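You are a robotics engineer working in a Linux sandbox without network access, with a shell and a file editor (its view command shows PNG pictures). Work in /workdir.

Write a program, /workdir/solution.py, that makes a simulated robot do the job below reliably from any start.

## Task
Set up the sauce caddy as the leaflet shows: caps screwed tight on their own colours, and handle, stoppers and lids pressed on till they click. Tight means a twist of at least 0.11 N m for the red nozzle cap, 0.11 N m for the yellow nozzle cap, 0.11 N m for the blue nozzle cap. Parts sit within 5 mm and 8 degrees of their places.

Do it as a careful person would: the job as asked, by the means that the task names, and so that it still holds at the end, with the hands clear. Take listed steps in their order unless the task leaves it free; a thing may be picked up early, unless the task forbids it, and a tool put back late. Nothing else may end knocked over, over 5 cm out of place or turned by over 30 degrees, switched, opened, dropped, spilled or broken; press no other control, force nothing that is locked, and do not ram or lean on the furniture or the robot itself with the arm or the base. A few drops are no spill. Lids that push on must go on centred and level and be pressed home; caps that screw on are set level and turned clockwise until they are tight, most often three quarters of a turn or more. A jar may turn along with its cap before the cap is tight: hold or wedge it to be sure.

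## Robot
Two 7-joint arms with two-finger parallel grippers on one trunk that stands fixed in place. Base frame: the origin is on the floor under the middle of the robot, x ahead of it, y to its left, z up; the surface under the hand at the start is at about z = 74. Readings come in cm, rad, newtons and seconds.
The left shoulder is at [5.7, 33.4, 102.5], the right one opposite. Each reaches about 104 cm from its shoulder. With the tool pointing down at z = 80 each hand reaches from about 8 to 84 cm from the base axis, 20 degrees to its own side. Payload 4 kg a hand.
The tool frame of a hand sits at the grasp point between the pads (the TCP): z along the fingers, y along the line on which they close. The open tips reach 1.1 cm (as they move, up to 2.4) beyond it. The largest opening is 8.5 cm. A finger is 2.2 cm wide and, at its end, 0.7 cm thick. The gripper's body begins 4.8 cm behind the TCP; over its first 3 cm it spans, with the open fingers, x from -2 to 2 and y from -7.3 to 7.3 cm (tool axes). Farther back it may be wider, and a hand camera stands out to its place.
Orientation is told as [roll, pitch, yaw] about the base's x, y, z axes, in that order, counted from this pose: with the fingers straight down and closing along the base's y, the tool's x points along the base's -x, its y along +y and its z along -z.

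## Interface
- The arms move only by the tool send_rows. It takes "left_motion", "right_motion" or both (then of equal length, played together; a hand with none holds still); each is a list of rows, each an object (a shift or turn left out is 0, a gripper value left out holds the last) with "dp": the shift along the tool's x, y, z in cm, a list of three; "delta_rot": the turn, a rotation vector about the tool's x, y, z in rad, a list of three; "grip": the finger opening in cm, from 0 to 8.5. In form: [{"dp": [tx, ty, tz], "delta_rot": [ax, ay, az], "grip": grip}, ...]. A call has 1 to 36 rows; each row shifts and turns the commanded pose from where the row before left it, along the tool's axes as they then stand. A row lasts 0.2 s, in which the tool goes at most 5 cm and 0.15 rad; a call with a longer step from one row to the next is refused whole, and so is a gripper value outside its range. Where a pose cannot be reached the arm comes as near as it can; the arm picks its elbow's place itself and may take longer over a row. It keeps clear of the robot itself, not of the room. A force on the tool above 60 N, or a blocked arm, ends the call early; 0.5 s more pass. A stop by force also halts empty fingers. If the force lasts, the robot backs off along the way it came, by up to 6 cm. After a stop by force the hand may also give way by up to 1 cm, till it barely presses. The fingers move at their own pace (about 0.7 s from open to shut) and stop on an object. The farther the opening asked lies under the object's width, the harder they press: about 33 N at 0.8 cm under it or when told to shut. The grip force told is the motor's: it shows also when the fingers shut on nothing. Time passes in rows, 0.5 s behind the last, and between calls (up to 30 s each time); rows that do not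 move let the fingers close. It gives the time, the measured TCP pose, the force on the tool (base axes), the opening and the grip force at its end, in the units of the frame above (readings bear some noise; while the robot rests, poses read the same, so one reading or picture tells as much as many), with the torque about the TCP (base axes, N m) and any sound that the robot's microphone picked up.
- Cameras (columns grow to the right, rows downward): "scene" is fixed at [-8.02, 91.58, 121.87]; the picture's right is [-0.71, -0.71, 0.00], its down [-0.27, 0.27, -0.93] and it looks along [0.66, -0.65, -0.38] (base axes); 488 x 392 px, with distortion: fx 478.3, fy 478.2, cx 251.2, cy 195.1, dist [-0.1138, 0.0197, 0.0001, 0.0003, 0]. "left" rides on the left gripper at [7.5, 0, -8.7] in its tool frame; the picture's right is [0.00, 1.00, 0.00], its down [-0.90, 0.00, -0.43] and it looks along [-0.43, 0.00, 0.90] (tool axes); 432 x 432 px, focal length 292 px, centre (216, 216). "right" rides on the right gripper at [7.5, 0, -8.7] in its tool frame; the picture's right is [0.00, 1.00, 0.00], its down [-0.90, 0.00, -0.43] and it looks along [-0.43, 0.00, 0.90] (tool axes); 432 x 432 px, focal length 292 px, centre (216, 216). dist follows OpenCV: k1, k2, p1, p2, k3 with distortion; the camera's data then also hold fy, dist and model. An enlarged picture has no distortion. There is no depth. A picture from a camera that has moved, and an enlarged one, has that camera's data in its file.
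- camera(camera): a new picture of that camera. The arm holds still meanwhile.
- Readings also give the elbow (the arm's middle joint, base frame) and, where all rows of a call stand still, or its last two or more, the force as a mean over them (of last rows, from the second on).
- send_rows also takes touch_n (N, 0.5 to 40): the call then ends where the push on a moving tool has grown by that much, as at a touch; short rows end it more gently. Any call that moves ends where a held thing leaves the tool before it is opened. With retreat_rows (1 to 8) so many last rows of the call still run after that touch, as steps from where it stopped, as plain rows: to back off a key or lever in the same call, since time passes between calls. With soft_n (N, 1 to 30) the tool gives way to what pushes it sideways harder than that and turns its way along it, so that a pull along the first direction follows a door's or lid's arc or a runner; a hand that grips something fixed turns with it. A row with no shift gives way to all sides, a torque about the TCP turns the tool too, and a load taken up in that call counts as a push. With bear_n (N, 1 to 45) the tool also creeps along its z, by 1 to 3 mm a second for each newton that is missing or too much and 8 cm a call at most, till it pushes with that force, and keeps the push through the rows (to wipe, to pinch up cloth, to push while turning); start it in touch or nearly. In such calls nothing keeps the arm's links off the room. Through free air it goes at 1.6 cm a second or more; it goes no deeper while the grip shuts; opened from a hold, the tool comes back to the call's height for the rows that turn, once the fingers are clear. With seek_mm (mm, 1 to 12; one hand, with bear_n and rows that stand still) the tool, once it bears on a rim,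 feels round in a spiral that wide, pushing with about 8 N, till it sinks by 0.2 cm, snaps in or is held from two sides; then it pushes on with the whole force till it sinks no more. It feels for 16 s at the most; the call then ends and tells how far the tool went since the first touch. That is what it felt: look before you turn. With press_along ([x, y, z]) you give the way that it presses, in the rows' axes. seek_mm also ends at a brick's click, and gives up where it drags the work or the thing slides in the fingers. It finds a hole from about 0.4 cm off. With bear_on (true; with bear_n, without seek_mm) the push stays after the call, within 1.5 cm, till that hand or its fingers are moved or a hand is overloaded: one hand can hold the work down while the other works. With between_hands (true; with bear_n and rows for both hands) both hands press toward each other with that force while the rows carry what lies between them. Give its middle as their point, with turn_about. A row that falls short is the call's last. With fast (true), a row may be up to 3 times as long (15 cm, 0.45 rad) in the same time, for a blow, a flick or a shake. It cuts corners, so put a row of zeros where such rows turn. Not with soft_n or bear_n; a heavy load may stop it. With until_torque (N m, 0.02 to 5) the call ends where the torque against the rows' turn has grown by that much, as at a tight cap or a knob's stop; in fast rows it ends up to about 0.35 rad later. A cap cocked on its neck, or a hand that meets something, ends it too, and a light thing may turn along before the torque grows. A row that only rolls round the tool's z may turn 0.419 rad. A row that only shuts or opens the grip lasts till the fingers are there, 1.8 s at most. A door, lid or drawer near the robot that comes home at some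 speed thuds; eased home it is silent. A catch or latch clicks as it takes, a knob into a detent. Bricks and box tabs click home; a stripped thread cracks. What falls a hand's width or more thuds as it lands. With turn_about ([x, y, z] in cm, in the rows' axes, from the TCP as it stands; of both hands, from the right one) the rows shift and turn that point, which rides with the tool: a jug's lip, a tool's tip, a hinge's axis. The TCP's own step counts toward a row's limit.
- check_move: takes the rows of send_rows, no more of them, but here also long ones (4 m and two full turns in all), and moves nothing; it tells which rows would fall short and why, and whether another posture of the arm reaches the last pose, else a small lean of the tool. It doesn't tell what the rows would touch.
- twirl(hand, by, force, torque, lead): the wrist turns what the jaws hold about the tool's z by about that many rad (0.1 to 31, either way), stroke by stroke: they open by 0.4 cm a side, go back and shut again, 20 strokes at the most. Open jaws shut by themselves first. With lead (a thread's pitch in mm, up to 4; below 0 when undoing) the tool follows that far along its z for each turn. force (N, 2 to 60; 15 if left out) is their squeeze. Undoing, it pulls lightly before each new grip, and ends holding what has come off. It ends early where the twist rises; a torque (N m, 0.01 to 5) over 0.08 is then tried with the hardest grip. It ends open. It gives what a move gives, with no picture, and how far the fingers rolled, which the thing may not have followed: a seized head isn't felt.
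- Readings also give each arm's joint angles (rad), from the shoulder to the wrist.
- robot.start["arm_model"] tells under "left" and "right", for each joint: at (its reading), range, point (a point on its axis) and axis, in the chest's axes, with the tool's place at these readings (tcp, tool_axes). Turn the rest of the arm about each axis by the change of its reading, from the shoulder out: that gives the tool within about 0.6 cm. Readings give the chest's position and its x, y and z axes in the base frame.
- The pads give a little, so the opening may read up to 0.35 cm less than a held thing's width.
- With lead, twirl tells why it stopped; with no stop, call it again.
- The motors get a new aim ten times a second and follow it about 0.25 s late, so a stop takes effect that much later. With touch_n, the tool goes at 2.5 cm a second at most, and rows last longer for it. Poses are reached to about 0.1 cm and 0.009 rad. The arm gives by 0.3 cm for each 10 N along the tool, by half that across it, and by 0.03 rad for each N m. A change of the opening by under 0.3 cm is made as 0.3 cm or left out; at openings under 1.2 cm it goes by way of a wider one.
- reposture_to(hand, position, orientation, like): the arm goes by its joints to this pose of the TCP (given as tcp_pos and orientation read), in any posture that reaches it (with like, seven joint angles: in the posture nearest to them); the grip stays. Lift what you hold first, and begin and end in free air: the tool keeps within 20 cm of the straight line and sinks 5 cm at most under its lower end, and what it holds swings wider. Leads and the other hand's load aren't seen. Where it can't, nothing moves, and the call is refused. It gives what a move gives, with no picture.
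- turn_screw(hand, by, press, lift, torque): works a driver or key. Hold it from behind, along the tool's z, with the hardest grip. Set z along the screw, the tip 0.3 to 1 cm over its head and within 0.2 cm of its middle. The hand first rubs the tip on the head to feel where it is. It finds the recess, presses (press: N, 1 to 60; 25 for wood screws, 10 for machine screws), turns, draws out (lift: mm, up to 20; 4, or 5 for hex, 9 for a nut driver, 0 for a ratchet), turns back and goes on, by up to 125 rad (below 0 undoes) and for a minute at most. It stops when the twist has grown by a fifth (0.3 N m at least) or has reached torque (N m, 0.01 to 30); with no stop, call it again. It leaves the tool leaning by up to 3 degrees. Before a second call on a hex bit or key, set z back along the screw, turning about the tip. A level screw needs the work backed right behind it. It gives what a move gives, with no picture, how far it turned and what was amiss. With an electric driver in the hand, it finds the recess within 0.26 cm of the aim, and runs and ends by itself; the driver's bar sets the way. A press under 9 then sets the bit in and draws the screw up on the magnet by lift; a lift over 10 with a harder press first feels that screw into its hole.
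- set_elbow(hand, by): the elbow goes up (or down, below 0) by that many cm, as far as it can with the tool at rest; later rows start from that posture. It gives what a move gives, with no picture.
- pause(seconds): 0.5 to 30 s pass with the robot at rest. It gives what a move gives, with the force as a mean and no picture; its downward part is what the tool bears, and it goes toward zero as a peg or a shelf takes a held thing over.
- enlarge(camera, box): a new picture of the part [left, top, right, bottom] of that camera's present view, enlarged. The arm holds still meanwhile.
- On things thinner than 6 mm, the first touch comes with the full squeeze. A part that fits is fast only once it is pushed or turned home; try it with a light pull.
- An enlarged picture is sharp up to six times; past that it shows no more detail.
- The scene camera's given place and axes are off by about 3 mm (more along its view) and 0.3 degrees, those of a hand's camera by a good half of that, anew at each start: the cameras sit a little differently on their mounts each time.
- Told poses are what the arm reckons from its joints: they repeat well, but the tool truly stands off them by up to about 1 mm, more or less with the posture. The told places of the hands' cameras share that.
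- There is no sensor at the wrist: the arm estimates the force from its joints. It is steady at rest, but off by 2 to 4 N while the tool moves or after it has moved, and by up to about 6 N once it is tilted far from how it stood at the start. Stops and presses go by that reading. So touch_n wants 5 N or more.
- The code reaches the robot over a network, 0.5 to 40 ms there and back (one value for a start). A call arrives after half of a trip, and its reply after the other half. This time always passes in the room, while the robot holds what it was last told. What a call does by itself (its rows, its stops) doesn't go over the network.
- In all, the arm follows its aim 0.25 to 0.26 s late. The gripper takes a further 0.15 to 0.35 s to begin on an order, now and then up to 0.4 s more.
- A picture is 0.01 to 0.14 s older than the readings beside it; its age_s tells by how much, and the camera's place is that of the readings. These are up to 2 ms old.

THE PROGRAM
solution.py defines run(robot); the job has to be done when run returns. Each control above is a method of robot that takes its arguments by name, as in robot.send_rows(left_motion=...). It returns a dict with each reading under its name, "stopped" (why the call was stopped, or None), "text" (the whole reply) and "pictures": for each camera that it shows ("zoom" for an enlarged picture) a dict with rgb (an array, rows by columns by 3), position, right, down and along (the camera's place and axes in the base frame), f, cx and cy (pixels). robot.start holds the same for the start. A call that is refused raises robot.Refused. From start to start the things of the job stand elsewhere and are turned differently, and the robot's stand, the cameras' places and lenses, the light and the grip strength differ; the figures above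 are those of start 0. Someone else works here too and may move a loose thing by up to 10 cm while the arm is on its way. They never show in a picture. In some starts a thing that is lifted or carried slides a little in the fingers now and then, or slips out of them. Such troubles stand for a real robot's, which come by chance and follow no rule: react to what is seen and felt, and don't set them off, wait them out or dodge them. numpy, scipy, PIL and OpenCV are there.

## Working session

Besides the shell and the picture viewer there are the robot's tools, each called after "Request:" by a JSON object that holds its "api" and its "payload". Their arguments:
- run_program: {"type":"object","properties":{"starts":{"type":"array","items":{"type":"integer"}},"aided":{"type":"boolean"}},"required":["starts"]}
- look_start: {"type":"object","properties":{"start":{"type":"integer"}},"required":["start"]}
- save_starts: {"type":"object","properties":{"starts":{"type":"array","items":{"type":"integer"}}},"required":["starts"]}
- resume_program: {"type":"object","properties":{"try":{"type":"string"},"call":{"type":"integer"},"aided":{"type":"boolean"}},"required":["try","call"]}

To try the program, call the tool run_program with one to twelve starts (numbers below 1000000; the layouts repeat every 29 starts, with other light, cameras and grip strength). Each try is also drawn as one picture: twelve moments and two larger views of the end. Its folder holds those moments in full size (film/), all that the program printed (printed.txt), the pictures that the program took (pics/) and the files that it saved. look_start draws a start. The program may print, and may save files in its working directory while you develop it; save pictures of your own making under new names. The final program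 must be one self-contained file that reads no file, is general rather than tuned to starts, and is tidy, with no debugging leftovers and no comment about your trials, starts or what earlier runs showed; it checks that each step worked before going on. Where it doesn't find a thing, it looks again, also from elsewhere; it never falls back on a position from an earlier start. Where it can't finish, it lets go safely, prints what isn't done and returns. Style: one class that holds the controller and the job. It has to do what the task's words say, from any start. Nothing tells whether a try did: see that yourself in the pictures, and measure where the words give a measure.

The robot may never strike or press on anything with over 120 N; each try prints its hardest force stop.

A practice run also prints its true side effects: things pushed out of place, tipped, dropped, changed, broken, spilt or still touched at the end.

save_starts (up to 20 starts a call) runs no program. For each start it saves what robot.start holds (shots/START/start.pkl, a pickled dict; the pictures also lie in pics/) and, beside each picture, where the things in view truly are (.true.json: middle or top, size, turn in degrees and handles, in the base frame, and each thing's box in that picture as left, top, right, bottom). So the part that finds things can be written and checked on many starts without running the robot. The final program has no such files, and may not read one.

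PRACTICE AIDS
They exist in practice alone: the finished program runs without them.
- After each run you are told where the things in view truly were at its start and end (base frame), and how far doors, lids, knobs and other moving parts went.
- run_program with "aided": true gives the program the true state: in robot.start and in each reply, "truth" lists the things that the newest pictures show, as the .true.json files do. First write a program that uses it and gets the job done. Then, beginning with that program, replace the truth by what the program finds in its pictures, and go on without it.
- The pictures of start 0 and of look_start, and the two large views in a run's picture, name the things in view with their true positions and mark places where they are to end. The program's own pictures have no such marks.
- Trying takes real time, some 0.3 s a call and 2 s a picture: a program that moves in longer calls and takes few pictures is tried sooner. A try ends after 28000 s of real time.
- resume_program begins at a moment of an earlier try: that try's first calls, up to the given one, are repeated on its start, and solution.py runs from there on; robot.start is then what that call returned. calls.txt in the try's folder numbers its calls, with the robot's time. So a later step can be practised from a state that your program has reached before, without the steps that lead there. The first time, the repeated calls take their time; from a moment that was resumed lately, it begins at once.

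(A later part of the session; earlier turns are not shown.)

```bash
cd /workdir && cat dev/see.py
```

```text
    # ------------------------------------------------------------ seeing

    def view_of(self, hand, picture):
        u, _, vt = np.linalg.svd(np.c_[picture["right"], picture["down"], picture["along"]])
        told = pose(picture["position"], u @ vt)
        return Record(hand=hand, told=told, T=told @ nudged(np.eye(4), self.mount_error[hand]), f=picture["f"],
                      centre=np.array([picture["cx"], picture["cy"]]) - 0.5, size=picture["rgb"].shape[1::-1],
                      hands=[(gripper(round(self.opening(hand), 1)), told @ inverse(MOUNT)), self.solid_of(OTHER[hand])],
                      image=(picture["rgb"] / self.white).astype(np.float32))

    def look(self, hand):
        picture = self.robot.camera(camera=hand)["pictures"][hand]
        self.white = white_of(picture["rgb"])
        return self.view_of(hand, picture)

    def clearest(self, item, T, views, count):
        """The views that show the most of the item, were it at T."""
        points, others = apply(T, item.skin[::len(item.skin) // 40 + 1]), self.others(*self.stack(item))
        shares = [in_sight(view, points, others).mean() for view in views]
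        worth = [share * view.f / norm(view.T[:3, 3] - T[:3, 3]) for share, view in zip(shares, views)]
        return [views[i] for i in np.argsort(worth)[::-1][:count] if shares[i] > 0.25]

    def edges(self, item, T, views, reach):
        """The edges that the views show of the item and of what is fixed on it, were it at T."""
        pieces = [(item.shape, T)] + [(each.shape, T @ inverse(item.T) @ each.T) for each in self.stack(item)[1:]]
        others = self.others(*self.stack(item))
        return [find_edges(view, *pieces[i], reach, others + pieces[:i] + pieces[i + 1:])
                for view in views for i in range(1 if item is self.tray else len(pieces))]

    def fit(self, item, T, views, doubt, reaches, frame=None):
        """Moves the pose T till the item's outline lies on the pictures' edges.

        The doubt holds the likely error of T along and about the frame's axes.
        """
        frame = pose(apply(T, item.shape.middle)) if frame is None else frame
        local, change, stiffness = inverse(frame) @ T, np.zeros(6), np.asarray(doubt, float) ** -2
        for reach in reaches:
            matrix, pull = np.diag(stiffness), -stiffness * change
            for edges in self.edges(item, T, views, reach):
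                slope = slopes(edges, frame)
                matrix, pull = matrix + slope.T * edges.weight @ slope, pull + slope.T * edges.weight @ edges.shift
            change = change + np.linalg.solve(matrix, pull)
            T = frame @ nudged(np.eye(4), change) @ local
        return T

    def match(self, item, T, views):
        """The share of the item's visible outline that the pictures confirm at T; nan if too little is in sight."""
        found = self.edges(item, T, views, 0.2)
        say = sum(edges.say.sum() for edges in found)
        return sum(edges.say @ edges.confirmed for edges in found) / say if say > 6 else np.nan

    def calibrate(self, views):
        """Adjusts the cameras' mounts together with the poses of the things found."""
        items = self.known(self.leaflet)
        near = [self.clearest(item, item.T, views, 8) for item in items]
        for reach in (0.4, 0.3, 0.2, 0.2):
            stiffness = np.concatenate([(0.2, 0.2, 0.2, 0.005, 0.005, 0.005)] * 2
                                       + [rest_doubt(item.T, 1) for item in items]) ** -2
            matrix, pull = np.diag(stiffness), np.zeros(len(stiffness))
            pull[:12] = -stiffness[:12] * np.concatenate(list(self.mount_error.values()))
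            for i, item in enumerate(items):
                for view in near[i]:
                    edges = find_edges(view, item.shape, item.T, reach, self.others(item))
                    slope = np.c_[-slopes(edges, view.T), slopes(edges, pose(middle_of(item)))]
                    at = np.r_[np.arange(6) + 6 * list(SIDE).index(view.hand), np.arange(6) + 6 * i + 12]
                    matrix[np.ix_(at, at)] += slope.T * edges.weight @ slope
                    pull[at] += slope.T * edges.weight @ edges.shift
            changes = np.linalg.solve(matrix, pull).reshape(-1, 6)
            for hand, change in zip(SIDE, changes):
                self.mount_error[hand] = self.mount_error[hand] + change
            for view in views:
                view.T = view.told @ nudged(np.eye(4), self.mount_error[view.hand])
            for item, change in zip(items, changes[2:]):
                frame = pose(middle_of(item))
                item.T = self.settled(item, nudged(frame, change) @ inverse(frame) @ item.T)

    # ------------------------------------------------------------ finding

    def beyond_board(self, point):
        return -10 if self.board.T is None else (np.abs(apply(inverse(self.board.T), point)[:2]) - BOARD_SIZE).max()

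    def over_table(self, points):
        local = np.zeros(points.shape) if self.board.T is None else apply(inverse(self.board.T), points)
        return ((local[..., :2] > WORK_AREA[0]) & (local[..., :2] < WORK_AREA[1])).all(-1)

    def settled(self, item, T):
        """The pose near T in which the item would be at rest on the board or the table."""
        shape, axes, middle = item.shape, T[:3, :3], apply(T, item.shape.middle)
        sides = [Z, -Z, unit(axes[2] * (1, 1, 0))] if is_round(item) else [Z, -Z, X, -X]
        levelling = min((swing(axes @ side, Z) for side in sides), key=norm)
        beyond = self.beyond_board(middle)
        leaning = norm(levelling) > (0.12 if -1 < beyond < shape.bound and axes[2, 2] > 0.8 else 0.3)
        if not leaning:
            axes = turn(levelling) @ axes
        if is_round(item):
            axes = turn(Z * np.arctan2(axes[1, 2], axes[0, 2])) @ turn(Y * tilt_of(axes))
        return resting(shape, axes, *middle[:2], TABLE if beyond > (-1 if leaning else 0.4) else BOARD)

    def evidence(self, item, view):
        """Which pixels look like the item, and which ones no other thing accounts for."""
        colours, image = set(item.shape.colours) - {"white"}, view.image
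        if "steel" in colours:
            grey = cv2.GaussianBlur(image.mean(2), None, 1)
            like = ramp(np.hypot(*np.gradient(grey)), 0.008, 0.03) * likeness(image, "steel")
        else:
            like = np.max([likeness(image, colour) for colour in colours], axis=0)
        alike = [(other.shape, other.T) for other in self.known(*self.stack(item)) if other is self.leaflet
                 or {"steel", "black", "brown"} & colours or colours & set(other.shape.colours)]
        free = cv2.resize(self.over_table(table_seen(view)).astype(np.float32), view.size)
        for shape, T in alike + view.hands:
            for piece in shape.pieces:
                corners = apply(T, piece)
                corners = corners[(corners - view.T[:3, 3]) @ view.T[:3, 2] > 1]
                if len(corners) > 2:
                    cv2.fillConvexPoly(free, cv2.convexHull(project(view, corners).astype(np.int32)), 0)
        free = cv2.erode(free, np.ones((5, 5)))
        size = 0.2 * np.median(np.ptp(item.shape.corners, axis=0)) * view.f / (view.T[2, 3] - BOARD)
        return cv2.GaussianBlur(like.astype(np.float32) * free, None, size) * free, free

    def likely_spots(self, views, maps, height, count):
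        """The points at this height where the views agree best that there is something."""
        grid = np.stack(np.meshgrid(np.arange(10, 105, 0.5), np.arange(-80, 85, 0.5), height), -1)[:, :, 0]
        total, seen = np.zeros((2, *grid.shape[:2]))
        for view, (like, free) in zip(views, maps):
            at = project(view, grid).astype(np.float32)
            total += cv2.remap(like, at, None, cv2.INTER_LINEAR)
            seen += cv2.remap(free, at, None, cv2.INTER_LINEAR)
        score = total / (seen + 0.7) * self.over_table(grid)
        peaks = (score == cv2.dilate(score, np.ones((9, 9)))) & (score > max(0.2 * score.max(), 0.02))
        return grid[peaks][np.argsort(-score[peaks])[:count]]

    def edge_lean(self, item, spot):
        """How the item would stand, were it at this spot and half on the board's edge; nothing if it is not near."""
        if not is_round(item) or is_tiny(item) or not -1 < self.beyond_board(spot) < item.shape.bound:
            return []
        outward = unit(np.array([self.beyond_board(spot + way) - self.beyond_board(spot - way) for way in (X, Y, Z)]))
        return [turn(0.29 * np.cross(Z, outward))]

    def attitudes(self, item):
        """The ways in which the item may rest, in groups, the usual one first."""
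        facing = np.eye(3) if self.board.T is None else self.board.T[:3, :3]
        yield [facing @ turn(Z * yaw) for yaw in ([0] if is_round(item) else np.linspace(-0.45, 0.45, 9))]
        for tilt in (np.pi / 2, np.pi * is_round(item), 0.8, 2.15) if item.holds else ():
            yield [turn(Z * yaw) @ turn(Y * tilt) for yaw in np.arange(1 if tilt == np.pi else 20) * np.pi / 10]

    def guesses(self, item, views, maps, group):
        """The few likeliest poses of the item in a group of attitudes, each with the views that show it best."""
        shape, others, found = item.shape, self.others(*self.stack(item)), []
        shifts = box(*[np.arange(-2, 2.1, 0.4) * max(shape.bound / 5, 1)] * 2, (0,))
        height = apply(resting(shape, group[0], 0, 0, BOARD - 0.3), shape.middle)[2]
        for spot in self.likely_spots(views, maps, height, 10 if is_dull(item) else 5):
            near = self.clearest(item, resting(shape, group[0], *spot[:2], BOARD), views, 4)
            for axes in group + (self.edge_lean(item, spot) if group[0][2, 2] > 0.9 else []) if len(near) > 1 else []:
                T = self.settled(item, resting(shape, axes, *spot[:2], BOARD))
                totals, counts = zip(*(rough_match(view, shape, T, shifts, others) for view in near))
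                scores = sum(totals) / (sum(counts) + 15)
                found.append((scores.max(), nudged(T, np.r_[shifts[scores.argmax()], 0, 0, 0]), near))
        return [guess[1:] for guess in sorted(found, key=lambda guess: -guess[0])[:4]]

    def is_borne(self, item, T):
        """Whether the item at T would touch something without sinking far into anything."""
        gaps = self.gaps(np.pad(item.skin, ((0, 0), (0, 1))), T, self.others(*self.stack(item)))
        return -max(item.shape.bound / 4, 0.5) < gaps.min() < (0.5 if is_round(item) else 2)

    def seek(self, item, views, least=0.55, upset=False):
        """Searches the views for the item, wherever and however it lies. Returns its pose or None.

        An item that may have been upset need not lie flat: it may be propped on something.
        """
        maps, found = [self.evidence(item, view) for view in views], [(least, None)]
        wide = np.array([1, 0.8, 0.6]) * max(item.shape.bound / 5, 1)
        for rank, group in enumerate(self.attitudes(item)):
            for T, near in self.guesses(item, views, maps, group):
                T = self.fit(item, T, near, (1, 1, 0.3, 0.1, 0.1, 0.2), (*wide[1:], 0.5, 0.3))
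                near = self.clearest(item, T, views, 6)
                if upset:
                    propped = self.fit(item, T, near, (2, 2, 2, 0.5, 0.5, 0.5), (*wide.repeat(3), 0.4, 0.3, 0.2, 0.2))
                    sunk = min(self.gaps(np.pad(item.skin, ((0, 0), (0, 1))), propped, ()).min(), 0)
                    handicap = 0.04 * min(rank, 1) + 0.03 + 0.07 * is_round(item) + (sunk < -0.5)
                    found.append((self.match(item, propped, near) - handicap, raised(propped, -sunk)))
                for reaches in ((0.4, 0.3), (0.2, 0.2)):
                    T = self.settled(item, T)
                    T = self.fit(item, T, near, rest_doubt(T, 1), reaches)
                T = self.settled(item, T)
                found.append((self.match(item, T, near) - 0.04 * rank, T))
            found = [pair for pair in found if pair[1] is None or pair[0] > least and self.is_borne(item, pair[1])]
            quality, T = max(found, key=lambda pair: pair[0])
            if quality > 0.6 + 0.45 / item.shape.bound or rank > 1 and not upset:
                break
        item.quality = quality
        return T

    def view_facing(self, part, axis):
        """A close view of the part from as nearly along the axis as the hands can get."""
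        middle, options = middle_of(part), []
        for hand, spin in product(SIDE, spins()[::2]):
            tool = within_reach(hand, pose(middle) @ spin @ downward((-12, 0, 19), 0))
            facing = abs(axis @ unit((tool @ MOUNT)[:3, 3] - middle))
            hidden = self.hidden_share(tool, 8.5, apply(part.T, part.skin), self.others(part))
            options.append((self.pose_cost(hand, tool, 0) + 0.5 * self.parked[hand] + 9 * (hidden - facing), hand, tool))
        _, hand, tool = min(options, key=lambda option: option[0])
        self.use(hand)
        self.travel(hand, tool, 8.5)
        view = self.look(hand)
        if not self.refit(part, view):
            raise RuntimeError(f"the {part.name} has left its place")
        return view

    def check_hole(self, stopper):
        """Sees which end of the stopper is open, and turns its pose over if need be."""
        view = self.view_facing(stopper, stopper.T[:3, 2])
        corner = np.clip(project(view, middle_of(stopper)) - 36, 0, np.array(view.size) - 72).astype(int)
        reply = self.robot.enlarge(camera=view.hand, box=np.r_[corner, corner + 72].tolist())
        view = self.view_of(view.hand, reply["pictures"]["zoom"])
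        if shows_hole(view, stopper) == (stopper.T[:3, 2] @ (view.T[:3, 3] - middle_of(stopper)) > 0):
            stopper.T = stopper.T @ turned_over(stopper)

    def check_notch(self, divider):
        """Sees which edge of the divider has the notch, and turns its pose over if need be."""
        view = self.view_facing(divider, divider.T[:3, 0])
        flipped = divider.T @ turned_over(divider)
        if self.match(divider, flipped, [view]) > self.match(divider, divider.T, [view]) + 0.02:
            divider.T = flipped

    def find_board(self, views):
        T = raised(self.tray.T, TABLE - self.tray.T[2, 3])
        self.board.T = self.fit(self.board, T, views, (3, 3, 0.002, 0.0001, 0.0001, 0.05), (3, 2.5, 2, 1.5, 1, 0.6, 0.4))

    def find_leaflet(self, views):
        """Finds the leaflet behind the board by its drawing of the caddy from above."""
        drawing, found = thing("drawing", slab(0.1, 10.1, 7, "teal")), []
        for x, y, yaw in product((17, 21, 25), np.arange(-30, 11, 4), (-0.12, 0.12)):
            T = self.board.T @ pose((x, y, 1.45), turn(Z * yaw) @ turn(Y * np.pi / 6))
            near = self.clearest(drawing, T, views, 4)
            T = self.fit(drawing, T, near, (3, 3, 0.05, 0.002, 0.002, 0.15), (3, 3, 2, 1.5, 1, 0.6, 0.4))
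            found.append((np.nan_to_num(self.match(drawing, T, near)), T))
        self.leaflet.quality, T = max(found, key=lambda pair: pair[0])
        self.leaflet.T = T @ pose((0.1, 10.5, -0.9))

    def find_parts(self, views, least):
        """Seeks the parts that are missing, the large ones first."""
        for part in sorted(self.parts, key=lambda part: (is_dull(part), -part.shape.bound)):
            if part.T is None:
                part.T = self.seek(part, views, least)

    def view_over(self, hand, spot, bearing, height=105):
        """A view from above the spot, looking about that way."""
        self.use(hand)
        poses = [within_reach(hand, downward((*spot[:2], height), bearing + change))
                 for change in (0, 0.3, -0.3, 0.6, -0.6, 0.9, -0.9)]
        self.travel(hand, min(poses, key=lambda T: max(strain(hand, T), 1)), None if self.held[hand] else 8.5)
        return self.look(hand)

    def overview(self, views, scatter):
        """Adds views of the whole board from many sides, starting where the tray is likely to be seen."""
        for hand, side in SIDE.items():
            for x, y, bearing in STATIONS + scatter * self.random.uniform(-1, 1, STATIONS.shape) * (5, 6, 0.5):
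                middle = next(T for T in (self.board.T, self.tray.T, upright((55, 0, TABLE))) if T is not None)
                heading = np.arctan2(middle[1, 0], middle[0, 0])
                views.append(self.view_over(hand, apply(middle, (x, side * y, 0)), heading + side * bearing))
                if self.tray.T is None:
                    self.tray.T = self.seek(self.tray, views, 0.4)

    def survey(self):
        """Finds everything, looking again from elsewhere while something is missing."""
        views = [self.look(hand) for hand in SIDE]
        for scatter in (0, 1, 1.5):
            self.overview(views, scatter)
            self.tray.T = self.seek(self.tray, views, 0.4)
            if self.tray.T is None:
                continue
            self.calibrate(views)
            self.find_board(views)
            self.find_leaflet(views)
            for least in (0.55, 0.48):
                self.find_parts(views, least)
                self.calibrate(views)
            self.find_board(views)
            if all(part.T is not None for part in self.parts):
                break
        if self.tray.T is None:
            raise RuntimeError("the tray is nowhere to be seen")
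        self.fixtures = [(STAND, self.leaflet.T), (NEIGHBOURS, self.board.T)]
        self.fixtures += [(CLIPS[part.shape is HANDLE], part.T) for part in self.known(self.leaflet, self.tray)
                          if not is_round(part) and tilt_of(part.T) < 0.1]

    def best_fit(self, item, T, views, doubts, frame=None):
        """A fit close to T, or one farther off if that is clearly better, with its match."""
        close, far = (self.fit(item, T, views, doubt, reaches, frame) for doubt, reaches in zip(
            doubts, ((0.5, 0.35, 0.25, 0.2), (1.8, 1.4, 1, 0.7, 0.5, 0.3, 0.2))))
        fits = [(np.nan_to_num(self.match(item, fit, views), nan=0.5), fit) for fit in (close, far)]
        return fits[int(fits[1][0] > max(fits[0][0] + 0.15, 0.55))]

    def refit(self, item, *views):
        """Corrects the pose of a thing, and of what it is fixed to, from close views. Tells whether it is there."""
        item = self.root(item)
        for hand, load in self.held.items():
            if load and load.part is item:
                self.refit_load(hand, *views)
                return True
        quality, T = self.best_fit(item, item.T, views, [rest_doubt(item.T, slack) for slack in (0.4, 2)])
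        if quality > 0.4:
            self.update(item, T)
        return quality > 0.4

    def refit_load(self, hand, *views):
        """Corrects the pose of the part in the hand, which may have slid."""
        load, tcp = self.held[hand], self.tcp(hand)
        swivel, skew = 0.4 / load.part.shape.bound, 0.1 if is_shallow(load.part, load.grasped) else 0.005
        doubts = (0.15, 0.04, 0.1, skew, 0.02, 0.005), (0.5, 0.1, 0.8, skew + 0.015, swivel, 0.02)
        if by_edges(load.part, load.width):
            doubts = [(slack, slack, slack, 0.1, 0.1, 0.05) for slack in (0.2, 0.5)]
        quality, T = self.best_fit(load.part, tcp @ load.grasped, views, doubts, backed(tcp, -2))
        if quality > 0.4:
            load.local = inverse(tcp) @ T
            self.update(load.part, T)

    def look_round(self, item):
        """Views of the item's last known place from three sides."""
        busy = [hand for hand in SIDE if self.held[hand]]
        hand = busy[0] if busy else "left" if item.T[1, 3] > 0 else "right"
        return [self.view_over(hand, middle_of(item) - turn(Z * bearing) @ X * 4, bearing, 105 + 5 * len(busy))
                for bearing in SIDE[hand] * np.array([0.4, 1.6, 2.8])]

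    def identify(self, item, views):
        """Notes where the views show the item: loose somewhere or on its seat. Tells whether they show it."""
        T = self.seek(item, views, 0.65 if item.mounted else 0.55, bool(item.holds))
        if item.base is not None and item.base.T is not None:
            seat = item.T if item.mounted else seat_of(item)
            if T is None or tilt_of(T) < 0.1 and norm(T[:3, 3] - seat[:3, 3]) < 1.2:
                near = self.fit(item, seat, views, (0.2, 0.2, 0.2, 0.01, 0.01, 0.01), (0.4, 0.3, 0.2))
                if T is not None or self.match(item, near, views) > (0.4 if item.mounted else 0.65):
                    self.update(item, seat)
                    item.mounted = True
                    return True
        if T is not None:
            self.update(item, T)
            item.mounted = item.fast = False
        return T is not None

    def relocate(self, item, widely=False):
        """Finds a thing again that may not be where it was, first round that place and then all over the board."""
        views, item.lost = [] if item.T is None else self.look_round(item), False
        for scatter in (None, 0, 1)[widely or not views:]:
            if scatter is not None:
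                if any(self.held.values()):
                    break
                self.overview(views, scatter)
            near = self.clearest(self.tray, self.tray.T, views, 6)
            found = near and self.refit(self.tray, *near) and self.match(self.tray, self.tray.T, near) > 0.6
            found = found or self.identify(self.tray, views)
            if found if item is self.tray else self.identify(item, views):
                return
        item.lost = True
        raise RuntimeError(f"the {item.name} is nowhere to be seen")
```

```bash
cd /workdir && cat dev/plan.py dev/kin.py
```

```text
    # ------------------------------------------------------------ planning

    def hidden_share(self, tool, opening, points, others):
        """The share of the points that the hand's camera would not see from this pose."""
        view = Record(T=tool @ MOUNT, f=292, centre=216, size=432, hands=[(gripper(round(min(opening, 8.5), 1)), tool)])
        return 1 - in_sight(view, points, others).mean()

    def crowding(self, balls, T, obstacles):
        gaps = self.gaps(balls, T, obstacles)
        return np.inf if gaps.min() < 0.1 else 3 * (np.maximum(1 - gaps[2:], 0) ** 2).sum()

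    def cheapest(self, options, extra, limit):
        """The best of the options (cost, tool) once its extra cost is added, if it stays under the limit."""
        best = limit, None
        for cost, tool in sorted(options, key=lambda option: option[0]):
            if cost < best[0]:
                best = min(best, (cost + extra(tool), tool), key=lambda option: option[0])
        return best if best[1] is not None else (np.inf, None)

    def pose_cost(self, hand, tool, rise):
        """What the pose costs in strain and tilt, where the hand must be able to rise from it."""
        cost = strain(hand, tool)
        if cost < np.inf:
            cost = max(cost, strain(hand, raised(tool, rise)))
            cost += 8 * sum(side == hand and norm(offset(T, tool) / (12, 12, 12, 0.5, 0.5, 0.5)) < 1 for side, T in self.barred)
        return cost + 2 * np.arccos(np.clip(-tool[2, 2], -1, 1)) ** 2 + self.setbacks * self.random.uniform(0, 0.5)

    def spares(self, part):
        """How much wider than the part the fingers may open round it, the best first."""
        return (0.8,) if part.mounted or distance(self.tray.shape, self.tray.T, [middle_of(part)])[0] < 2 else (1.7, 0.8)

    def best_pick(self, hand, part, T, tools, opening, limit=np.inf, giver=()):
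        """The cost and the pose of the best of the tool's poses at which to take or press the part at T."""
        carried, options = self.stack(part), []
        balls, points = self.body(opening), apply(T, part.skin[::len(part.skin) // 40 + 1])
        obstacles = [*self.obstacles(*carried), *giver]
        for tool in tools:
            lean = offset(within_reach(hand, raised(tool, 2.5)), tool) * (0, 0, 0, 1, 1, 1)
            lean *= not is_round(part) and opening > 0
            if norm(lean) < (0.25 if is_shallow(part, inverse(tool) @ T) else 0.06) and tool[2, 2] < 0.05:
                tool = backed(nudged(backed(tool, -tip_reach(0)), lean), tip_reach(0))
                options.append((self.pose_cost(hand, tool, 1) + 60 * lean @ lean, tool))

        def extra(tool):
            cost = self.crowding(balls, tool, obstacles)
            if cost < np.inf:
                ready = self.standoff(hand, tool)
                cost += self.crowding(balls, ready, obstacles)
                cost += 2 * self.hidden_share(ready, opening, points, self.others(*carried)) ** 2
            return cost

        return self.cheapest(options, extra, limit)

    def standoff(self, hand, tool):
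        return within_reach(hand, backed(tool, STANDOFF))

    def best_place(self, hand, part, goal, local, width, limit=np.inf):
        """The cost and the tool's pose for putting the part, held in the local pose, at the goal."""
        carried, rise = self.stack(part), rise_from(part, goal)
        obstacles = self.obstacles(*carried)
        balls, loaded = self.body(width + 0.8), self.body(width, part, local)
        tools = [goal @ spin @ inverse(local) for spin in spins(is_round(part))]

        def extra(tool):
            cost = self.crowding(balls, tool, obstacles)
            if cost < np.inf:
                hover, ready = raised(tool, rise), self.ready_above(hand, tool, loaded, rise, obstacles)
                cost += np.inf if ready is None else 4 * norm(offset(ready, tool)[3:]) ** 2
                cost += self.crowding(balls, self.standoff(hand, tool), obstacles)
                cost += 2 * self.hidden_share(hover, width, apply(hover @ local, top_of(part)), self.others(*carried)) ** 2
                if is_seat(goal):
                    others = self.others(part.base, *carried) + [(part.shape, hover @ local)]
                    cost += 2 * self.hidden_share(hover, width, apply(part.base.T, top_of(part.base)), others) ** 2
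            return cost

        return self.cheapest([(self.pose_cost(hand, tool, rise), tool) for tool in tools], extra, limit)

    def ready_above(self, hand, tool, balls, rise, obstacles):
        """The lowest pose over the tool's pose at which the hand and its load have good room all round."""
        for height in np.arange(rise + 1.3, 20, 1.5):
            ready = within_reach(hand, raised(tool, height))
            room = self.gaps(balls, ready, obstacles).min()
            if not 0 < room < 1:
                return ready if room > 0 else None
        return None

    def moves(self, part, source, hands, limit, giver=()):
        """The ways of taking the part at the source, as long as they cost less than limit()."""
        holds = part.holds
        for cap in self.stack(part)[1:2]:
            holds = [(width, low + norm(cap.T[:3, 3] - part.T[:3, 3]), bite) for width, low, bite in cap.holds] + SIDE_HOLDS
        for way, hand in product(grasps(part, holds), hands):
            cost = way.cost + 0.1 * self.parked[hand] + (way.lever * np.sin(tilt_of(source)) / 2.2) ** 2
            for rank, spare in enumerate(self.spares(part)):
                if cost + 2 * rank + 2 * (tilt_of(source) - way.tilt) ** 2 < limit():
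                    tools = [source @ spin @ way.tool for spin in spins(is_round(part))]
                    taking, tool = self.best_pick(hand, part, source, tools, way.width + spare, limit() - cost, giver)
                    if tool is not None:
                        yield Record(hand=hand, width=way.width, opening=way.width + spare, tilt=way.tilt, tool=tool,
                                     local=inverse(way.tool), cost=cost + 2 * rank + taking)
                        break

    def best_move(self, part, source, goals, limit=25.0, hands=SIDE, giver=()):
        """The cheapest way of taking the part, in one grasp, from the source to one of the goals; or None.

        Each goal is a pose with the cost of getting on from there.
        """
        best = None
        for move in self.moves(part, source, hands, lambda: limit, giver):
            for goal, onward in goals:
                if move.cost + onward + 2 * (tilt_of(goal) - move.tilt) ** 2 < limit:
                    cost, _ = self.best_place(move.hand, part, goal, move.local, move.width, limit - move.cost - onward)
                    if move.cost + cost + onward < limit:
                        limit = move.cost + cost + onward
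                        best = Record(**{**vars(move), "goal": goal, "cost": limit})
        return best

    def best_handover(self, part, source, limit):
        """The cheapest way of taking the part at the source for the other hand to seat it, or None."""
        for move in sorted(self.moves(part, source, SIDE, lambda: limit - STOP_COST), key=lambda move: move.cost):
            offered = meeting(move.hand, move.local[:3, 2])
            cost = move.cost + STOP_COST + strain(move.hand, offered)
            if move.tilt > 1 and cost < limit:
                giver = [(gripper(round(move.width, 1)).whole, offered)]
                onward = self.best_move(part, offered @ move.local, [(seat_of(part), 0)], limit - cost,
                                        [OTHER[move.hand]], giver)
                if onward:
                    return Record(**{**vars(move), "goal": None, "cost": cost + onward.cost})
        return None

    def best_way(self, part, source, goals, limit):
        """The cheapest move or, for a part that has fallen over, handover; or None."""
        best = self.best_move(part, source, goals, limit)
        if tilt_of(source) > 0.5 and not is_tiny(part):
            best = self.best_handover(part, source, best.cost if best else limit) or best
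        return best

    def best_press(self, part):
        """The hand and the pose in which its shut tips touch the middle of the part's top."""
        best, top = Record(cost=np.inf), part.T @ pose(Z * part.shape.corners[:, 2].max())
        for tilt, hand in product(TILTS[:7], SIDE):
            tool = pose(axes=turn(Y * tilt) * (-1, 1, -1)) @ pose((1.1 * np.sign(tilt), 0, -tip_reach(0)))
            cost, tool = self.best_pick(hand, part, part.T, [top @ spin @ tool for spin in spins()], 0, best.cost)
            if cost + 0.5 * self.parked[hand] + abs(tilt) < best.cost:
                best = Record(hand=hand, tool=tool, cost=cost + 0.5 * self.parked[hand] + abs(tilt))
        if best.cost == np.inf:
            raise RuntimeError(f"no hand reaches the top of the {part.name}")
        return best

    def best_stroke(self, cap):
        """The hand, the first pose and the angle of the best clockwise stroke on a cap in the caddy."""
        best, hold, obstacles = Record(cost=np.inf), cap.holds[0], self.obstacles(cap, cap.base)
        for tilt, hand in product(TILTS[:7], SIDE):
            if 2 * tilt ** 2 < best.cost:
                balls, tools = self.body(hold[0] + 0.8), [cap.T @ spin @ grasp(cap, hold, tilt) for spin in spins()]
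                costs = [self.pose_cost(hand, tool, 1) for tool in tools]
                costs = [cost if cost > best.cost else cost + self.crowding(balls, tool, obstacles)
                         for cost, tool in zip(costs, tools)]
                for first, count in product(range(len(tools)), (3, 5, 7, 10)):
                    cost = max(costs[first - i] for i in range(count + 1)) + 6 / count + 0.5 * self.parked[hand]
                    if cost < best.cost:
                        best = Record(hand=hand, tool=tools[first], arc=count * 2 * np.pi / len(tools), cost=cost)
        if best.cost == np.inf:
            raise RuntimeError(f"there is no room to turn the {cap.name}")
        return best

    def free_spots(self, part):
        """Upright poses on the board with room round them, the handiest first."""
        spots = apply(self.board.T, box(np.arange(-12, 6, 2), np.arange(-36, 37, 3), (BOARD - TABLE,)))
        others = self.obstacles(*self.stack(part))
        room = np.min([distance(shape, T, spots + Z * z) for shape, T in others for z in (0.5, 6)], axis=0)
        worth = np.minimum(room, 9) - 0.15 * np.abs(spots[:, 1] - self.tray.T[1, 3] / 2) - 0.1 * np.abs(spots[:, 0] - 52)
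        chosen = []
        for i in np.argsort(-worth):
            if room[i] > part.shape.corners[:, :2].max() + 2 and all(norm(spots[i] - other) > 7 for other in chosen):
                chosen.append(spots[i])
        return [pose(spot, self.board.T[:3, :3]) for spot in chosen]

    def lying_spots(self, part):
        """Poses in which the part would lie on the board with room round it."""
        poses = [resting(part.shape, turn(Z * side * np.pi / 2) @ turn(Y * np.pi / 2), *spot[:2, 3], BOARD)
                 for spot in self.free_spots(part) for side in (1, -1)]
        others, points = self.obstacles(*self.stack(part)), self.skin_of(part)
        return [T for T in poses if all(distance(*other, apply(T, points)).min() > 1 for other in others)]

    def next_move(self, part):
        """The move that seats the part, or readies it for that by a handover or by way of free spots; or None."""
        goals = [(seat_of(part), 0)]
        best = self.best_way(part, part.T, goals, 9 + 2 * tilt_of(part.T))
        for layer in (self.free_spots(part)[:4], self.lying_spots(part)[:6] if tilt_of(part.T) > 0.5 else []):
            limit = best.cost if best else 25
            if limit > 2 + STOP_COST + tilt_of(part.T):
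                moves = [self.best_way(part, spot, goals, min(limit - STOP_COST, 12)) for spot in layer]
                goals += [(spot, move.cost + STOP_COST) for spot, move in zip(layer, moves) if move]
                best = self.best_move(part, part.T, goals, limit) or best
        return best


# ---------------------------------------------------------------- the arms

def shoulder(hand):
    return np.array([6, 33 * SIDE[hand], 102.5])


def wrist_of(T):
    return T[:3, 3] - WRIST * T[:3, 2]


def backed(T, by):
    return T @ pose(-Z * by)


def posture(hand, T, flare=0.3):
    """The joint angles for the tool's pose with the elbow up and a little out; None if it is out of reach."""
    side, tool, span = SIDE[hand], T[:3, 2], wrist_of(T) - shoulder(hand)
    length = norm(span)
    if not 28 < length < REACH + 0.01:
        return None
    ahead = span / length
    left = unit(np.cross(Z, ahead))
    rise = np.arccos((UPPER_ARM ** 2 + length ** 2 - FOREARM ** 2) / (2 * UPPER_ARM * length))
    upper = ahead * np.cos(rise) + (np.cross(ahead, left) * np.cos(flare) + side * left * np.sin(flare)) * np.sin(rise)
    fore = unit(span - UPPER_ARM * upper)
    first, second, third = unit(np.cross([Z, upper, fore], [upper, fore, tool]))
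    return np.array([-side * np.arctan2(upper[1], upper[0]), angle(Z, upper, first), side * angle(first, second, upper),
                     angle(upper, fore, second), side * angle(second, third, fore), angle(fore, tool, third),
                     side * angle(third, -T[:3, 1], tool)])


def strain(hand, T):
    """A cost that grows as the pose comes near the arm's limits."""
    joints, wrist = posture(hand, T), wrist_of(T)
    if joints is None:
        return np.inf
    length = norm(wrist - shoulder(hand))
    near = np.array([(length - 70) / 3, (38 - length) / 7, (abs(joints[4]) - 2.1) / 0.6, (joints[5] - 1.65) / 0.3,
                     (0.7 - joints[5]) / 0.4, (abs(joints[6]) - 2.0) / 0.65, (36 - np.hypot(*wrist[:2])) / 10,
                     (-SIDE[hand] * wrist[1] - 10) / 20])
    return np.inf if near.max() > 1 else (np.maximum(near, 0) ** 2).sum()


def within_reach(hand, T):
    """The pose, leant about the TCP as far as the arm's length calls for."""
    out = T[:3, 3] - shoulder(hand)
    widest = np.arccos(np.clip((out @ out + WRIST ** 2 - REACH ** 2) / (2 * WRIST * norm(out)), -1, 1))
    lean = swing(T[:3, 2], unit(out))
    return nudged(T, np.r_[0, 0, 0, unit(lean) * max(norm(lean) - widest, 0)])


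def feasible(hand, path):
    """The path, leant where it is too far away, in steps that one row can take."""
    return steps(path[:1] + [within_reach(hand, T) for T in path[1:]], 4.9, 0.148)


def keeps_posture(hand, path, joints):
    """Whether a path that turns the tool leaves the wrist unflipped and within its range while the elbow is up."""
    if sum(norm(offset(b, a)[3:]) for a, b in zip(path, path[1:])) < 0.6:
        return True
    postures = [each for each in (posture(hand, T) for T in path) if each is not None]
    wrist = np.unwrap([joints, *postures], axis=0)[:, 4:]
    return (np.abs(wrist) < (3.1, 2.1, 3.2)).all() and joints[5] > 0 and (np.abs(np.diff(wrist[1:], axis=0)) < 0.45).all()


def meeting(hand, up=-X):
    """Where a hand holds a part out for the other one: from the side, high above everything and about upright.

    The part's top points along up in the tool's frame.
    """
    tilt, roll = np.arccos(np.clip(-up[2], -0.32, 0.54)), angle(up * (1, 1, 0) - 0.001 * X, -X, Z)
    spot = 46, -6 * SIDE[hand], 103 + 9 * max(tilt - np.pi / 2, 0) - 2 * abs(up[1])
    return downward(spot, (1.75 - np.pi) * SIDE[hand]) @ pose(axes=turn(-Y * tilt) @ turn(Z * roll))


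def twisting(a, b, twist):
    """The way from a to b that tips the tool directly and rolls it about its own axis by the twist."""
    tip = swing(a[:3, 2], b[:3, 2])
    return [pose(a[:3, 3] + (b[:3, 3] - a[:3, 3]) * t, turn(tip * t) @ a[:3, :3] @ turn(Z * twist * t))
            for t in np.linspace(0, 1, int(2 * (abs(twist) + norm(tip))) + 2)]


def twists(a, b):
    """The short and the long way of rolling the tool from a to b."""
    twist = angle(turn(swing(a[:3, 2], b[:3, 2])) @ a[:3, 0], b[:3, 0], b[:3, 2])
    return twist, twist - np.copysign(2 * np.pi, twist)


def grasp(part, hold, tilt):
    """The tool's pose in the part's frame. A positive tilt lifts the camera."""
    width, low, bite = hold
    past = bite * abs(np.sin(tilt))
    if is_round(part) and abs(tilt) > 0.6:
        past = min(past, width / 2 - 0.2 - 1.1 * abs(np.cos(tilt)))
    tips = pose((-np.sign(tilt) * past, 0, low + 1.1 * abs(np.sin(tilt))), turn(Y * tilt) * (-1, 1, -1))
    return upright((0, 0, 0), 0 if is_round(part) else np.pi / 2) @ backed(tips, tip_reach(width))


def grasps(part, holds):
    """The part's grasps in which only the pads touch it, each with its width, its tilt and a cost."""
    for tilt, (rank, hold), flip in product(TILTS if is_round(part) else TILTS[:9], enumerate(holds), (0, 1)):
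        tool, balls = grasp(part, hold, tilt), gripper(round(hold[0] + 0.6, 1)).balls
        tool = turned_over(part) @ tool if flip else tool
        if abs(tilt) * flip < 1 and (distance(part.shape, inverse(tool), balls[:, :3]) - balls[:, 3]).min() > 0.05:
            yield Record(tool=tool, width=hold[0], tilt=np.pi - tilt_of(tool), cost=0.3 * rank + 0.7 * (tilt != 0),
                         lever=abs(hold[1] + 1.1 - part.shape.middle[2]) * is_round(part))
    for (y, z, width), skew, way in product(part.edge_holds, (0, 0.15, -0.15, 0.35, -0.35, 0.55, -0.55), (1, -1)):
        half, cos, sin = part.shape.corners[:, 0].max(), np.cos(skew), abs(np.sin(skew))
        middle, span = pose((0, y, z), turn(Y * skew) @ np.c_[way * Y, way * Z, X]), width * cos + 2 * half * sin
        yield Record(tool=backed(middle, tip_reach(span) - width / 2 * sin - half * cos + 0.3), width=span,
                     tilt=np.pi / 2 + skew, cost=1 + sin, lever=0)


def by_edges(part, width):
    return not is_round(part) and width > 1


def is_shallow(part, local):
    """Whether the tips take only the very top of a plate that has this pose in the tool's frame. It may hang askew."""
    return not is_round(part) and apply(inverse(local), Z * tip_reach(0))[2] > part.shape.corners[:, 2].max() - 0.9


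def spins(round_=True):
    """The turns about its own z that leave a round or a flat part the same."""
    count = 36 if round_ else 2
    return [upright((0, 0, 0), i * 2 * np.pi / count) for i in range(count)]


def spun_like(part, T, model):
    """The one of the part's equal poses at T that is turned most like the model."""
    local = inverse(T) @ model
    yaw = np.arctan2(local[1, 0] - local[0, 1], local[0, 0] + local[1, 1])
    return T @ upright((0, 0, 0), yaw if is_round(part) else np.round(yaw / np.pi) * np.pi)


def squeezed(part, T):
    """The part's pose in the tool's frame once the pads have centred it and lie flat on it."""
    axes = T[:3, :3]
    if is_round(part):
        change = turn(swing(axes[:, 2], unit(axes[:, 2] * (1, 0, 1))))
    else:
        across = axes[:, np.abs(axes[1]).argmax()]
        change = turn(swing(across, Y * np.sign(across[1])) * (0.5 if is_shallow(part, T) else 1))
    pivot = T[:3, 3] - axes[:, 2] * (axes[:, 2] @ T[:3, 3])
    return pose(pivot * (1, 0, 1) + change @ (T[:3, 3] - pivot), change @ axes)
```

```bash
cd /workdir && cat dev/trace_tools.py dev/rep.py && ls runs | tail -30
```

```text
"""dev only: wraps the solution with logging"""
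import time,pickle,functools,traceback,os,json,numpy as np
NAMES={'peanut bottle':'peanut sauce bottle','chilli bottle':'chilli sauce bottle','soy bottle':'sweet soy sauce bottle','handle':'black carrying handle','shaker':'steel pepper shaker','green jar':'green topping jar','pink jar':'pink topping jar','green lid':'green jar lid'}
for c in('red','yellow','blue'): NAMES[c+' cap']=c+' nozzle cap'; NAMES[c+' stopper']=c+' tip stopper'
def traced(G):
    def run(robot):
        C=G['SauceCaddy']; log=open('log.txt','w'); t0=time.time(); S=dict(depth=0,truth={},calls=0,pics=0,c=None)
        opt=json.load(open('/workdir/dev/opt.json')) if os.path.exists('/workdir/dev/opt.json') else {}
        def out(*a): print('  '*S['depth']+' '.join(str(x) for x in a),file=log,flush=True)
        def P(T): return '[%.2f %.2f %.2f|t%.0f y%.0f]'%(*T[:3,3],np.degrees(min(G['tilt_of'](T),np.pi-G['tilt_of'](T))),np.degrees(np.arctan2(-T[0,1],T[1,1])))
        def err(p):
            if p.T is None: return 'NONE'
            ts=[t for t in S['truth'] if t['name']==NAMES.get(p.name) or ('divider' in p.name and 'divider' in t['name'])]
            if not ts: return ''
            m=G['middle_of'](p); t=min(ts,key=lambda t:np.linalg.norm(m-t['centre'])); d=m-t['centre']
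            return 'err %.2f,%.2f,%.2f t%.0f/%s'%(*d,np.degrees(G['tilt_of'](p.T)),t['tilt'])
        def F(x):
            if isinstance(x,np.ndarray) and x.shape==(4,4): return P(x)
            if hasattr(x,'name'): return x.name
            if hasattr(x,'image'): return 'view'
            if hasattr(x,'__dict__'): return '{'+' '.join(f'{k}={F(v)}' for k,v in vars(x).items())+'}'
            if isinstance(x,(float,np.floating)): return '%.2f'%x
            if isinstance(x,np.ndarray): return str(x.round(2).tolist())
            if isinstance(x,(list,tuple)): return '('+','.join(F(v) for v in x[:3])+')' if len(x)<4 else f'<{len(x)}>'
            return str(x)[:90]
        class R:
            start=robot.start; Refused=robot.Refused
            def __getattr__(s,n):
                def f(**k):
                    S['calls']+=1
                    r=getattr(robot,n)(**k)
                    if 'truth' in r and n=='camera': S['truth']=r['truth']
                    if n in('camera','enlarge'): out(f"#{S['calls']} {n}"); return r
                    if n=='check_move':
                        if 'every row is in' not in r['text']: out(f"#{S['calls']} CHECK",r['text'][:300].replace('\n',' '))
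                        return r
                    h=k.get('hand') or ('left' if 'left_motion' in k else 'right' if 'right_motion' in k else None)
                    extra=[l for l in r['text'].split('\n') if not l.startswith(('time_s','left_','right_','chest','left joints','right joints','ran all'))]
                    o={a:b for a,b in k.items() if not a.endswith('motion') and a not in('hand','like','press_along','position','orientation')}
                    if h:
                        T=G['pose'](r[h+'_tcp_pos'],G['Rotation'].from_euler('xyz',r[h+'_orientation']).as_matrix()*(-1,1,-1))
                        out(f"#{S['calls']} {n[:5]} {h[0]} n{len(k.get(h+'_motion',[]))} {o or ''} t{r['time_s']:.0f} {P(T)} w{r[h+'_gripper_width']} F{r[h+'_force']} e{r[h+'_elbow'][2]:.0f} q3,5,6,7={[round(r[h+'_joint angles'][i],1) for i in(2,4,5,6)]}",' '.join(extra)[:400 if n=='twirl' else 100].replace('the force on the tool changed by as much as was asked; the commanded pose','TOUCH'))
                    else: out(f"#{S['calls']} {n} M",r['left_torque'],r['right_torque'],' '.join(extra)[:100])
                    return r
                return f
        def things(): return {t.name:{k:getattr(t,k) for k in('T','mounted','fast','holds')} for t in(c.board,c.leaflet,c.tray,*c.parts)}
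        def wrap(n,quiet=False):
            f=getattr(C,n)
            @functools.wraps(f)
            def g(self,*a,**k):
                t=time.time(); a0=a
                if not quiet: out(f'> {n}',*[F(x) for x in a],f'@{t-t0:.0f}s')
                if n in('refit','refit_load') and len(a)==2 and not S.get('inref'):
                    v=a[1]; rec=dict(kind=n,arg=a[0] if n=='refit_load' else a[0].name,call=S['calls'],truth=S['truth'],things=things(),fixtures=[(i,T) for i,(_,T) in enumerate(self.fixtures)],state={k:x for k,x in self.state.items() if k.startswith(('left','right'))},
                        held={h:l and {**vars(l),'part':l.part.name} for h,l in self.held.items()},view=dict(hand=v.hand,told=v.told,T=v.T,f=v.f,centre=v.centre,size=v.size),white=self.white,
                        png=G['cv2'].imencode('.png',(v.image*self.white).round().clip(0,255).astype(np.uint8))[1])
                    with open('fits.pkl','ab') as fh: pickle.dump(rec,fh)
                S['depth']+=1
                try: r=f(self,*a,**k)
                except Exception as e:
                    S['depth']-=1; out(f'! {n}',repr(e)[:300]); raise
                S['depth']-=1
                if n in('refit','refit_load'):
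                    a=(a[0],a[1]); p=self.root(a[0]) if n=='refit' else self.held[a[0]].part
                    out(f'= {n} {p.name} {r is None or r} m{self.match(p,p.T,list(a0[1:])):.2f} {P(p.T)} {err(p)}', P(self.held[a[0]].local) if n=='refit_load' else '')
                    if opt.get('draw'):
                        import dv; v=a[1]; v.rgb=(v.image*self.white).clip(0,255).astype(np.uint8); dv.Image.fromarray(dv.draw(v,[(e.shape,e.T) for e in self.stack(p)[:1 if p is self.tray else 9]],1.5)).save(f"fit{S['calls']:04d}_{n}.jpg")
                elif n=='seek': out(f'= seek {a[0].name} q{a[0].quality:.2f}',F(r),err(G['Record'](**{**vars(a[0]),'T':r})),f'{time.time()-t:.1f}s')
                elif quiet or r is not None: out(f'= {n}',F(r),f'{time.time()-t:.1f}s')
                return r
            setattr(C,n,g)
        for n in 'survey relocate pick place release bring press start_thread tighten twist_test screw recover persist reposture take_over inspect put_down identify check_hanging withdraw make_room'.split():
            if hasattr(C,n): wrap(n)
        for n in 'refit refit_load next_move best_press best_stroke seek'.split(): wrap(n,True)
        ins=C.inspect; lr=C.look_round
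        def look_round(self,item):
            S['round']=lr(self,item); S['nr']=S.get('nr',0)+1
            pickle.dump(dict(item=item.name,things=things(),truth=S['truth'],views=[dict(hand=v.hand,told=v.told,T=v.T,f=v.f,centre=v.centre,size=v.size,image=(v.image*100).round().astype(np.uint8),hands=[(None,T) for _,T in v.hands]) for v in S['round']]),open(f"round{S['calls']:04d}.pkl",'wb'))
            return list(S['round'])
        def inspect(self):
            ins(self); out('INSPECT',*[f"{p.name}:{self.match(p,p.T,S['round']):.2f}" for p in self.known(self.leaflet)])
        C.inspect=inspect; C.look_round=look_round
        ov=C.overview
        def overview(self,views,scatter):
            ov(self,views,scatter)
            if not S.get('saved'):
                S['saved']=1; pickle.dump([(v.hand,v.told,(v.image*100).round().astype(np.uint8)) for v in views],open('views.pkl','wb'))
        C.overview=overview
        ce=C.check_hole; cn=C.check_notch; sh=G['shows_hole']
        def shows_hole(v,p):
            r=sh(v,p); S['nz']=S.get('nz',0)+1
            pickle.dump(dict(view={k:getattr(v,k) for k in('T','f','centre','size')},image=(v.image*100).round().astype(np.uint8),T=p.T,name=p.name,truth=S['truth']),open(f"zoom{S['calls']:04d}.pkl",'wb')); return r
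        def check_ends(self,p):
            T=p.T; (ce if 'stopper' in p.name else cn)(self,p); out('= check_ends',p.name,'FLIPPED' if T[:3,2]@p.T[:3,2]<0 else 'kept',err(p))
        G['shows_hole']=shows_hole; C.check_hole=C.check_notch=check_ends
        if opt.get('drop'):
            pk=C.pick; D=opt['drop']; rng=np.random.default_rng([D['seed'],int(abs(robot.start['left_tcp_pos'][0])*100)]); done=set()
            def pick(self,part,move):
                giving=any(self.held.values()); r=pk(self,part,move); key=(part.name,len(self.stack(part)))
                if r and not giving and key not in done:
                    done.add(key)
                    if rng.random()<D['p'].get(part.name.split()[-1]+'+'*(key[1]>1),0):
                        h=move.hand; high=rng.uniform(*D['h']); tilt=rng.uniform(*D['tilt'])*rng.choice([-1,1]); way=rng.uniform(0,7)
                        if 'lid' in part.name or 'stopper' in part.name or 'cap' in part.name: tilt*=D.get('more',1)
                        out('DROP',part.name,'h%.1f tilt%.2f'%(high,tilt)); T=G['raised'](self.tcp(h),high); self.glide(h,T); room=self.room(h)[1]
                        for k in range(12):
                            T2=G['nudged'](T,np.r_[0,0,0,np.cos(way+k*.53),np.sin(way+k*.53),0]*tilt)
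                            if all(room(U)>.5 and G['strain'](h,U)<9 for U in G['steps']([T,T2],1,.1)):
                                try: self.glide(h,T2); break
                                except RuntimeError: pass
                        self.held[h]=None; self.grip(h,self.opening(h)+1.5); self.call('pause',seconds=1); self.update(part,self.settled(part,part.T)); S['rec']=S.get('rec',0)-1
                        raise RuntimeError('TEST')
                return r
            C.pick=pick
            G['print']=lambda s:None if 'TEST' in s else print(s)
        c=C(R())
        rc=C.recover
        def recover(self,*a):
            S['rec']=S.get('rec',0)+1
            if S['rec']>opt.get('setbacks',99): raise SystemExit
            return rc(self,*a)
        C.recover=recover
        def save(tag):
            st={k:getattr(c,k) for k in('mount_error','parked','snaps')}; st['things']={t.name:{k:getattr(t,k) for k in('T','mounted','fast','holds')} for t in(c.board,c.leaflet,c.tray,*c.parts)}
            st['fixtures']=c.fixtures; st['call']=S['calls']; pickle.dump(st,open(f'state_{tag}.pkl','wb'))
        ps=C.persist
        def persist(self,part):
            save(part.name.replace(' ','_')); out(f"STATE {part.name} after call {S['calls']}")
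            if opt.get('until')==part.name: raise SystemExit
            r=ps(self,part)
            if not G['is_done'](part) and not opt.get('drop'): raise SystemExit
        C.persist=persist
        if opt.get('resume'):
            st=pickle.load(open(opt['resume'],'rb')); C.survey=lambda self:None
            for k in('mount_error','parked','snaps','fixtures'): setattr(c,k,st[k])
            for t in(c.board,c.leaflet,c.tray,*c.parts): vars(t).update({k:v for k,v in st['things'][t.name].items() if k!='holds'})
            S['calls']=st['call']
        if opt.get('exp'):
            ns=dict(G); ns['out']=out; exec(open('/workdir/dev/'+opt['exp']).read(),ns); c.run=lambda:ns['exp'](c)
        try: c.run()
        except SystemExit: pass
        except Exception: out(traceback.format_exc()); print(traceback.format_exc()[-600:])
        out('END',time.time()-t0,c.state['time_s']); print('real %.0f s, robot %.0f s, calls %d'%(time.time()-t0,c.state['time_s'],S['calls']))
    return run
"""short report of run logs"""
import sys,re
for d in sys.argv[1:]:
    L=open(d+'/log.txt').read().split('\n'); print('==',d,L[-2][:60]); call=0; part=''; tw=[]; times=[]
    for l in L:
        s=l.strip(); m=re.match(r'#(\d+)',s)
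        if m: call=int(m[1])
        m=re.match(r'STATE (.*) after',s)
        if m: part=m[1]
        m=re.match(r'= refit\w* (.*?) (True|False) m(\S+) .*?\] ?(?:err (\S+) t(\d+)/(\d+))?',s)
        why=None
        if m:
            e=[abs(float(x)) for x in m[4].split(',')] if m[4] else [0,0,0]
            if m[2]=='False' or not float(m[3])>0.55 or max(e[:2])>0.22 or e[2]>0.35 or m[5] and abs(int(m[5])-int(m[6]))>4: why=1
        if s.startswith(('!','> relocate','> recover','> reposture','> put_down','> make_room','DROP')) or 'FLIPPED' in s or 'CHECK' in s and 'CHECK' not in prev or 'seek_mm' in s or 'left the tool' in s or 'thud' in s or 'crack' in s or 'leant' in s or 'blocked' in s or re.search(r' e(\d\d|10[0-7]) q3',s) and not re.search(r' e(\d\d|10[0-7]) q3',prev) or 'pace' in s: why=1
        if 'touch_n\': 10' in s and 'stopped' in s: why=1
        if s.startswith('= twist_test'): tw.append(s.split()[2])
        if 'fingers rolled' in s: tw.append(s[s.index('fingers rolled')+16:][:70].replace('strokes: ','/').replace('stopped: the twist at the wrist rose to the torque asked for','ok'))
        if s.startswith('= next_move') and ('cost' not in s or float(re.search(r'cost=(\S+?)[ }]',s)[1])>3.5 or 'goal=None' in s): why=1
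        if why: print(f'{call} [{part}]',re.sub(r' q3,5,6,7=\[.*?\]','',s)[:230])
        prev=s
    print('twist',tw)
    print('snaps',[(re.match(r'#(\d+)',l.strip())[1],(re.search(r"bear_n': (\d+)",l) or [0,'-'])[1]) for l in L if 'snap' in l and l.strip().startswith('#')])
019_start16
019_start17
019_start18
019_start19
019_start4
020_start11
020_start12
020_start14
020_start15
020_start5
020_start7
021_start5
022_start29
022_start31
022_start32
022_start34
022_start35
022_start36
022_start38
022_start40
022_start41
022_start44
022_start45
022_start48
023_start58
023_start61
023_start63
023_start67
023_start69
023_start73
```

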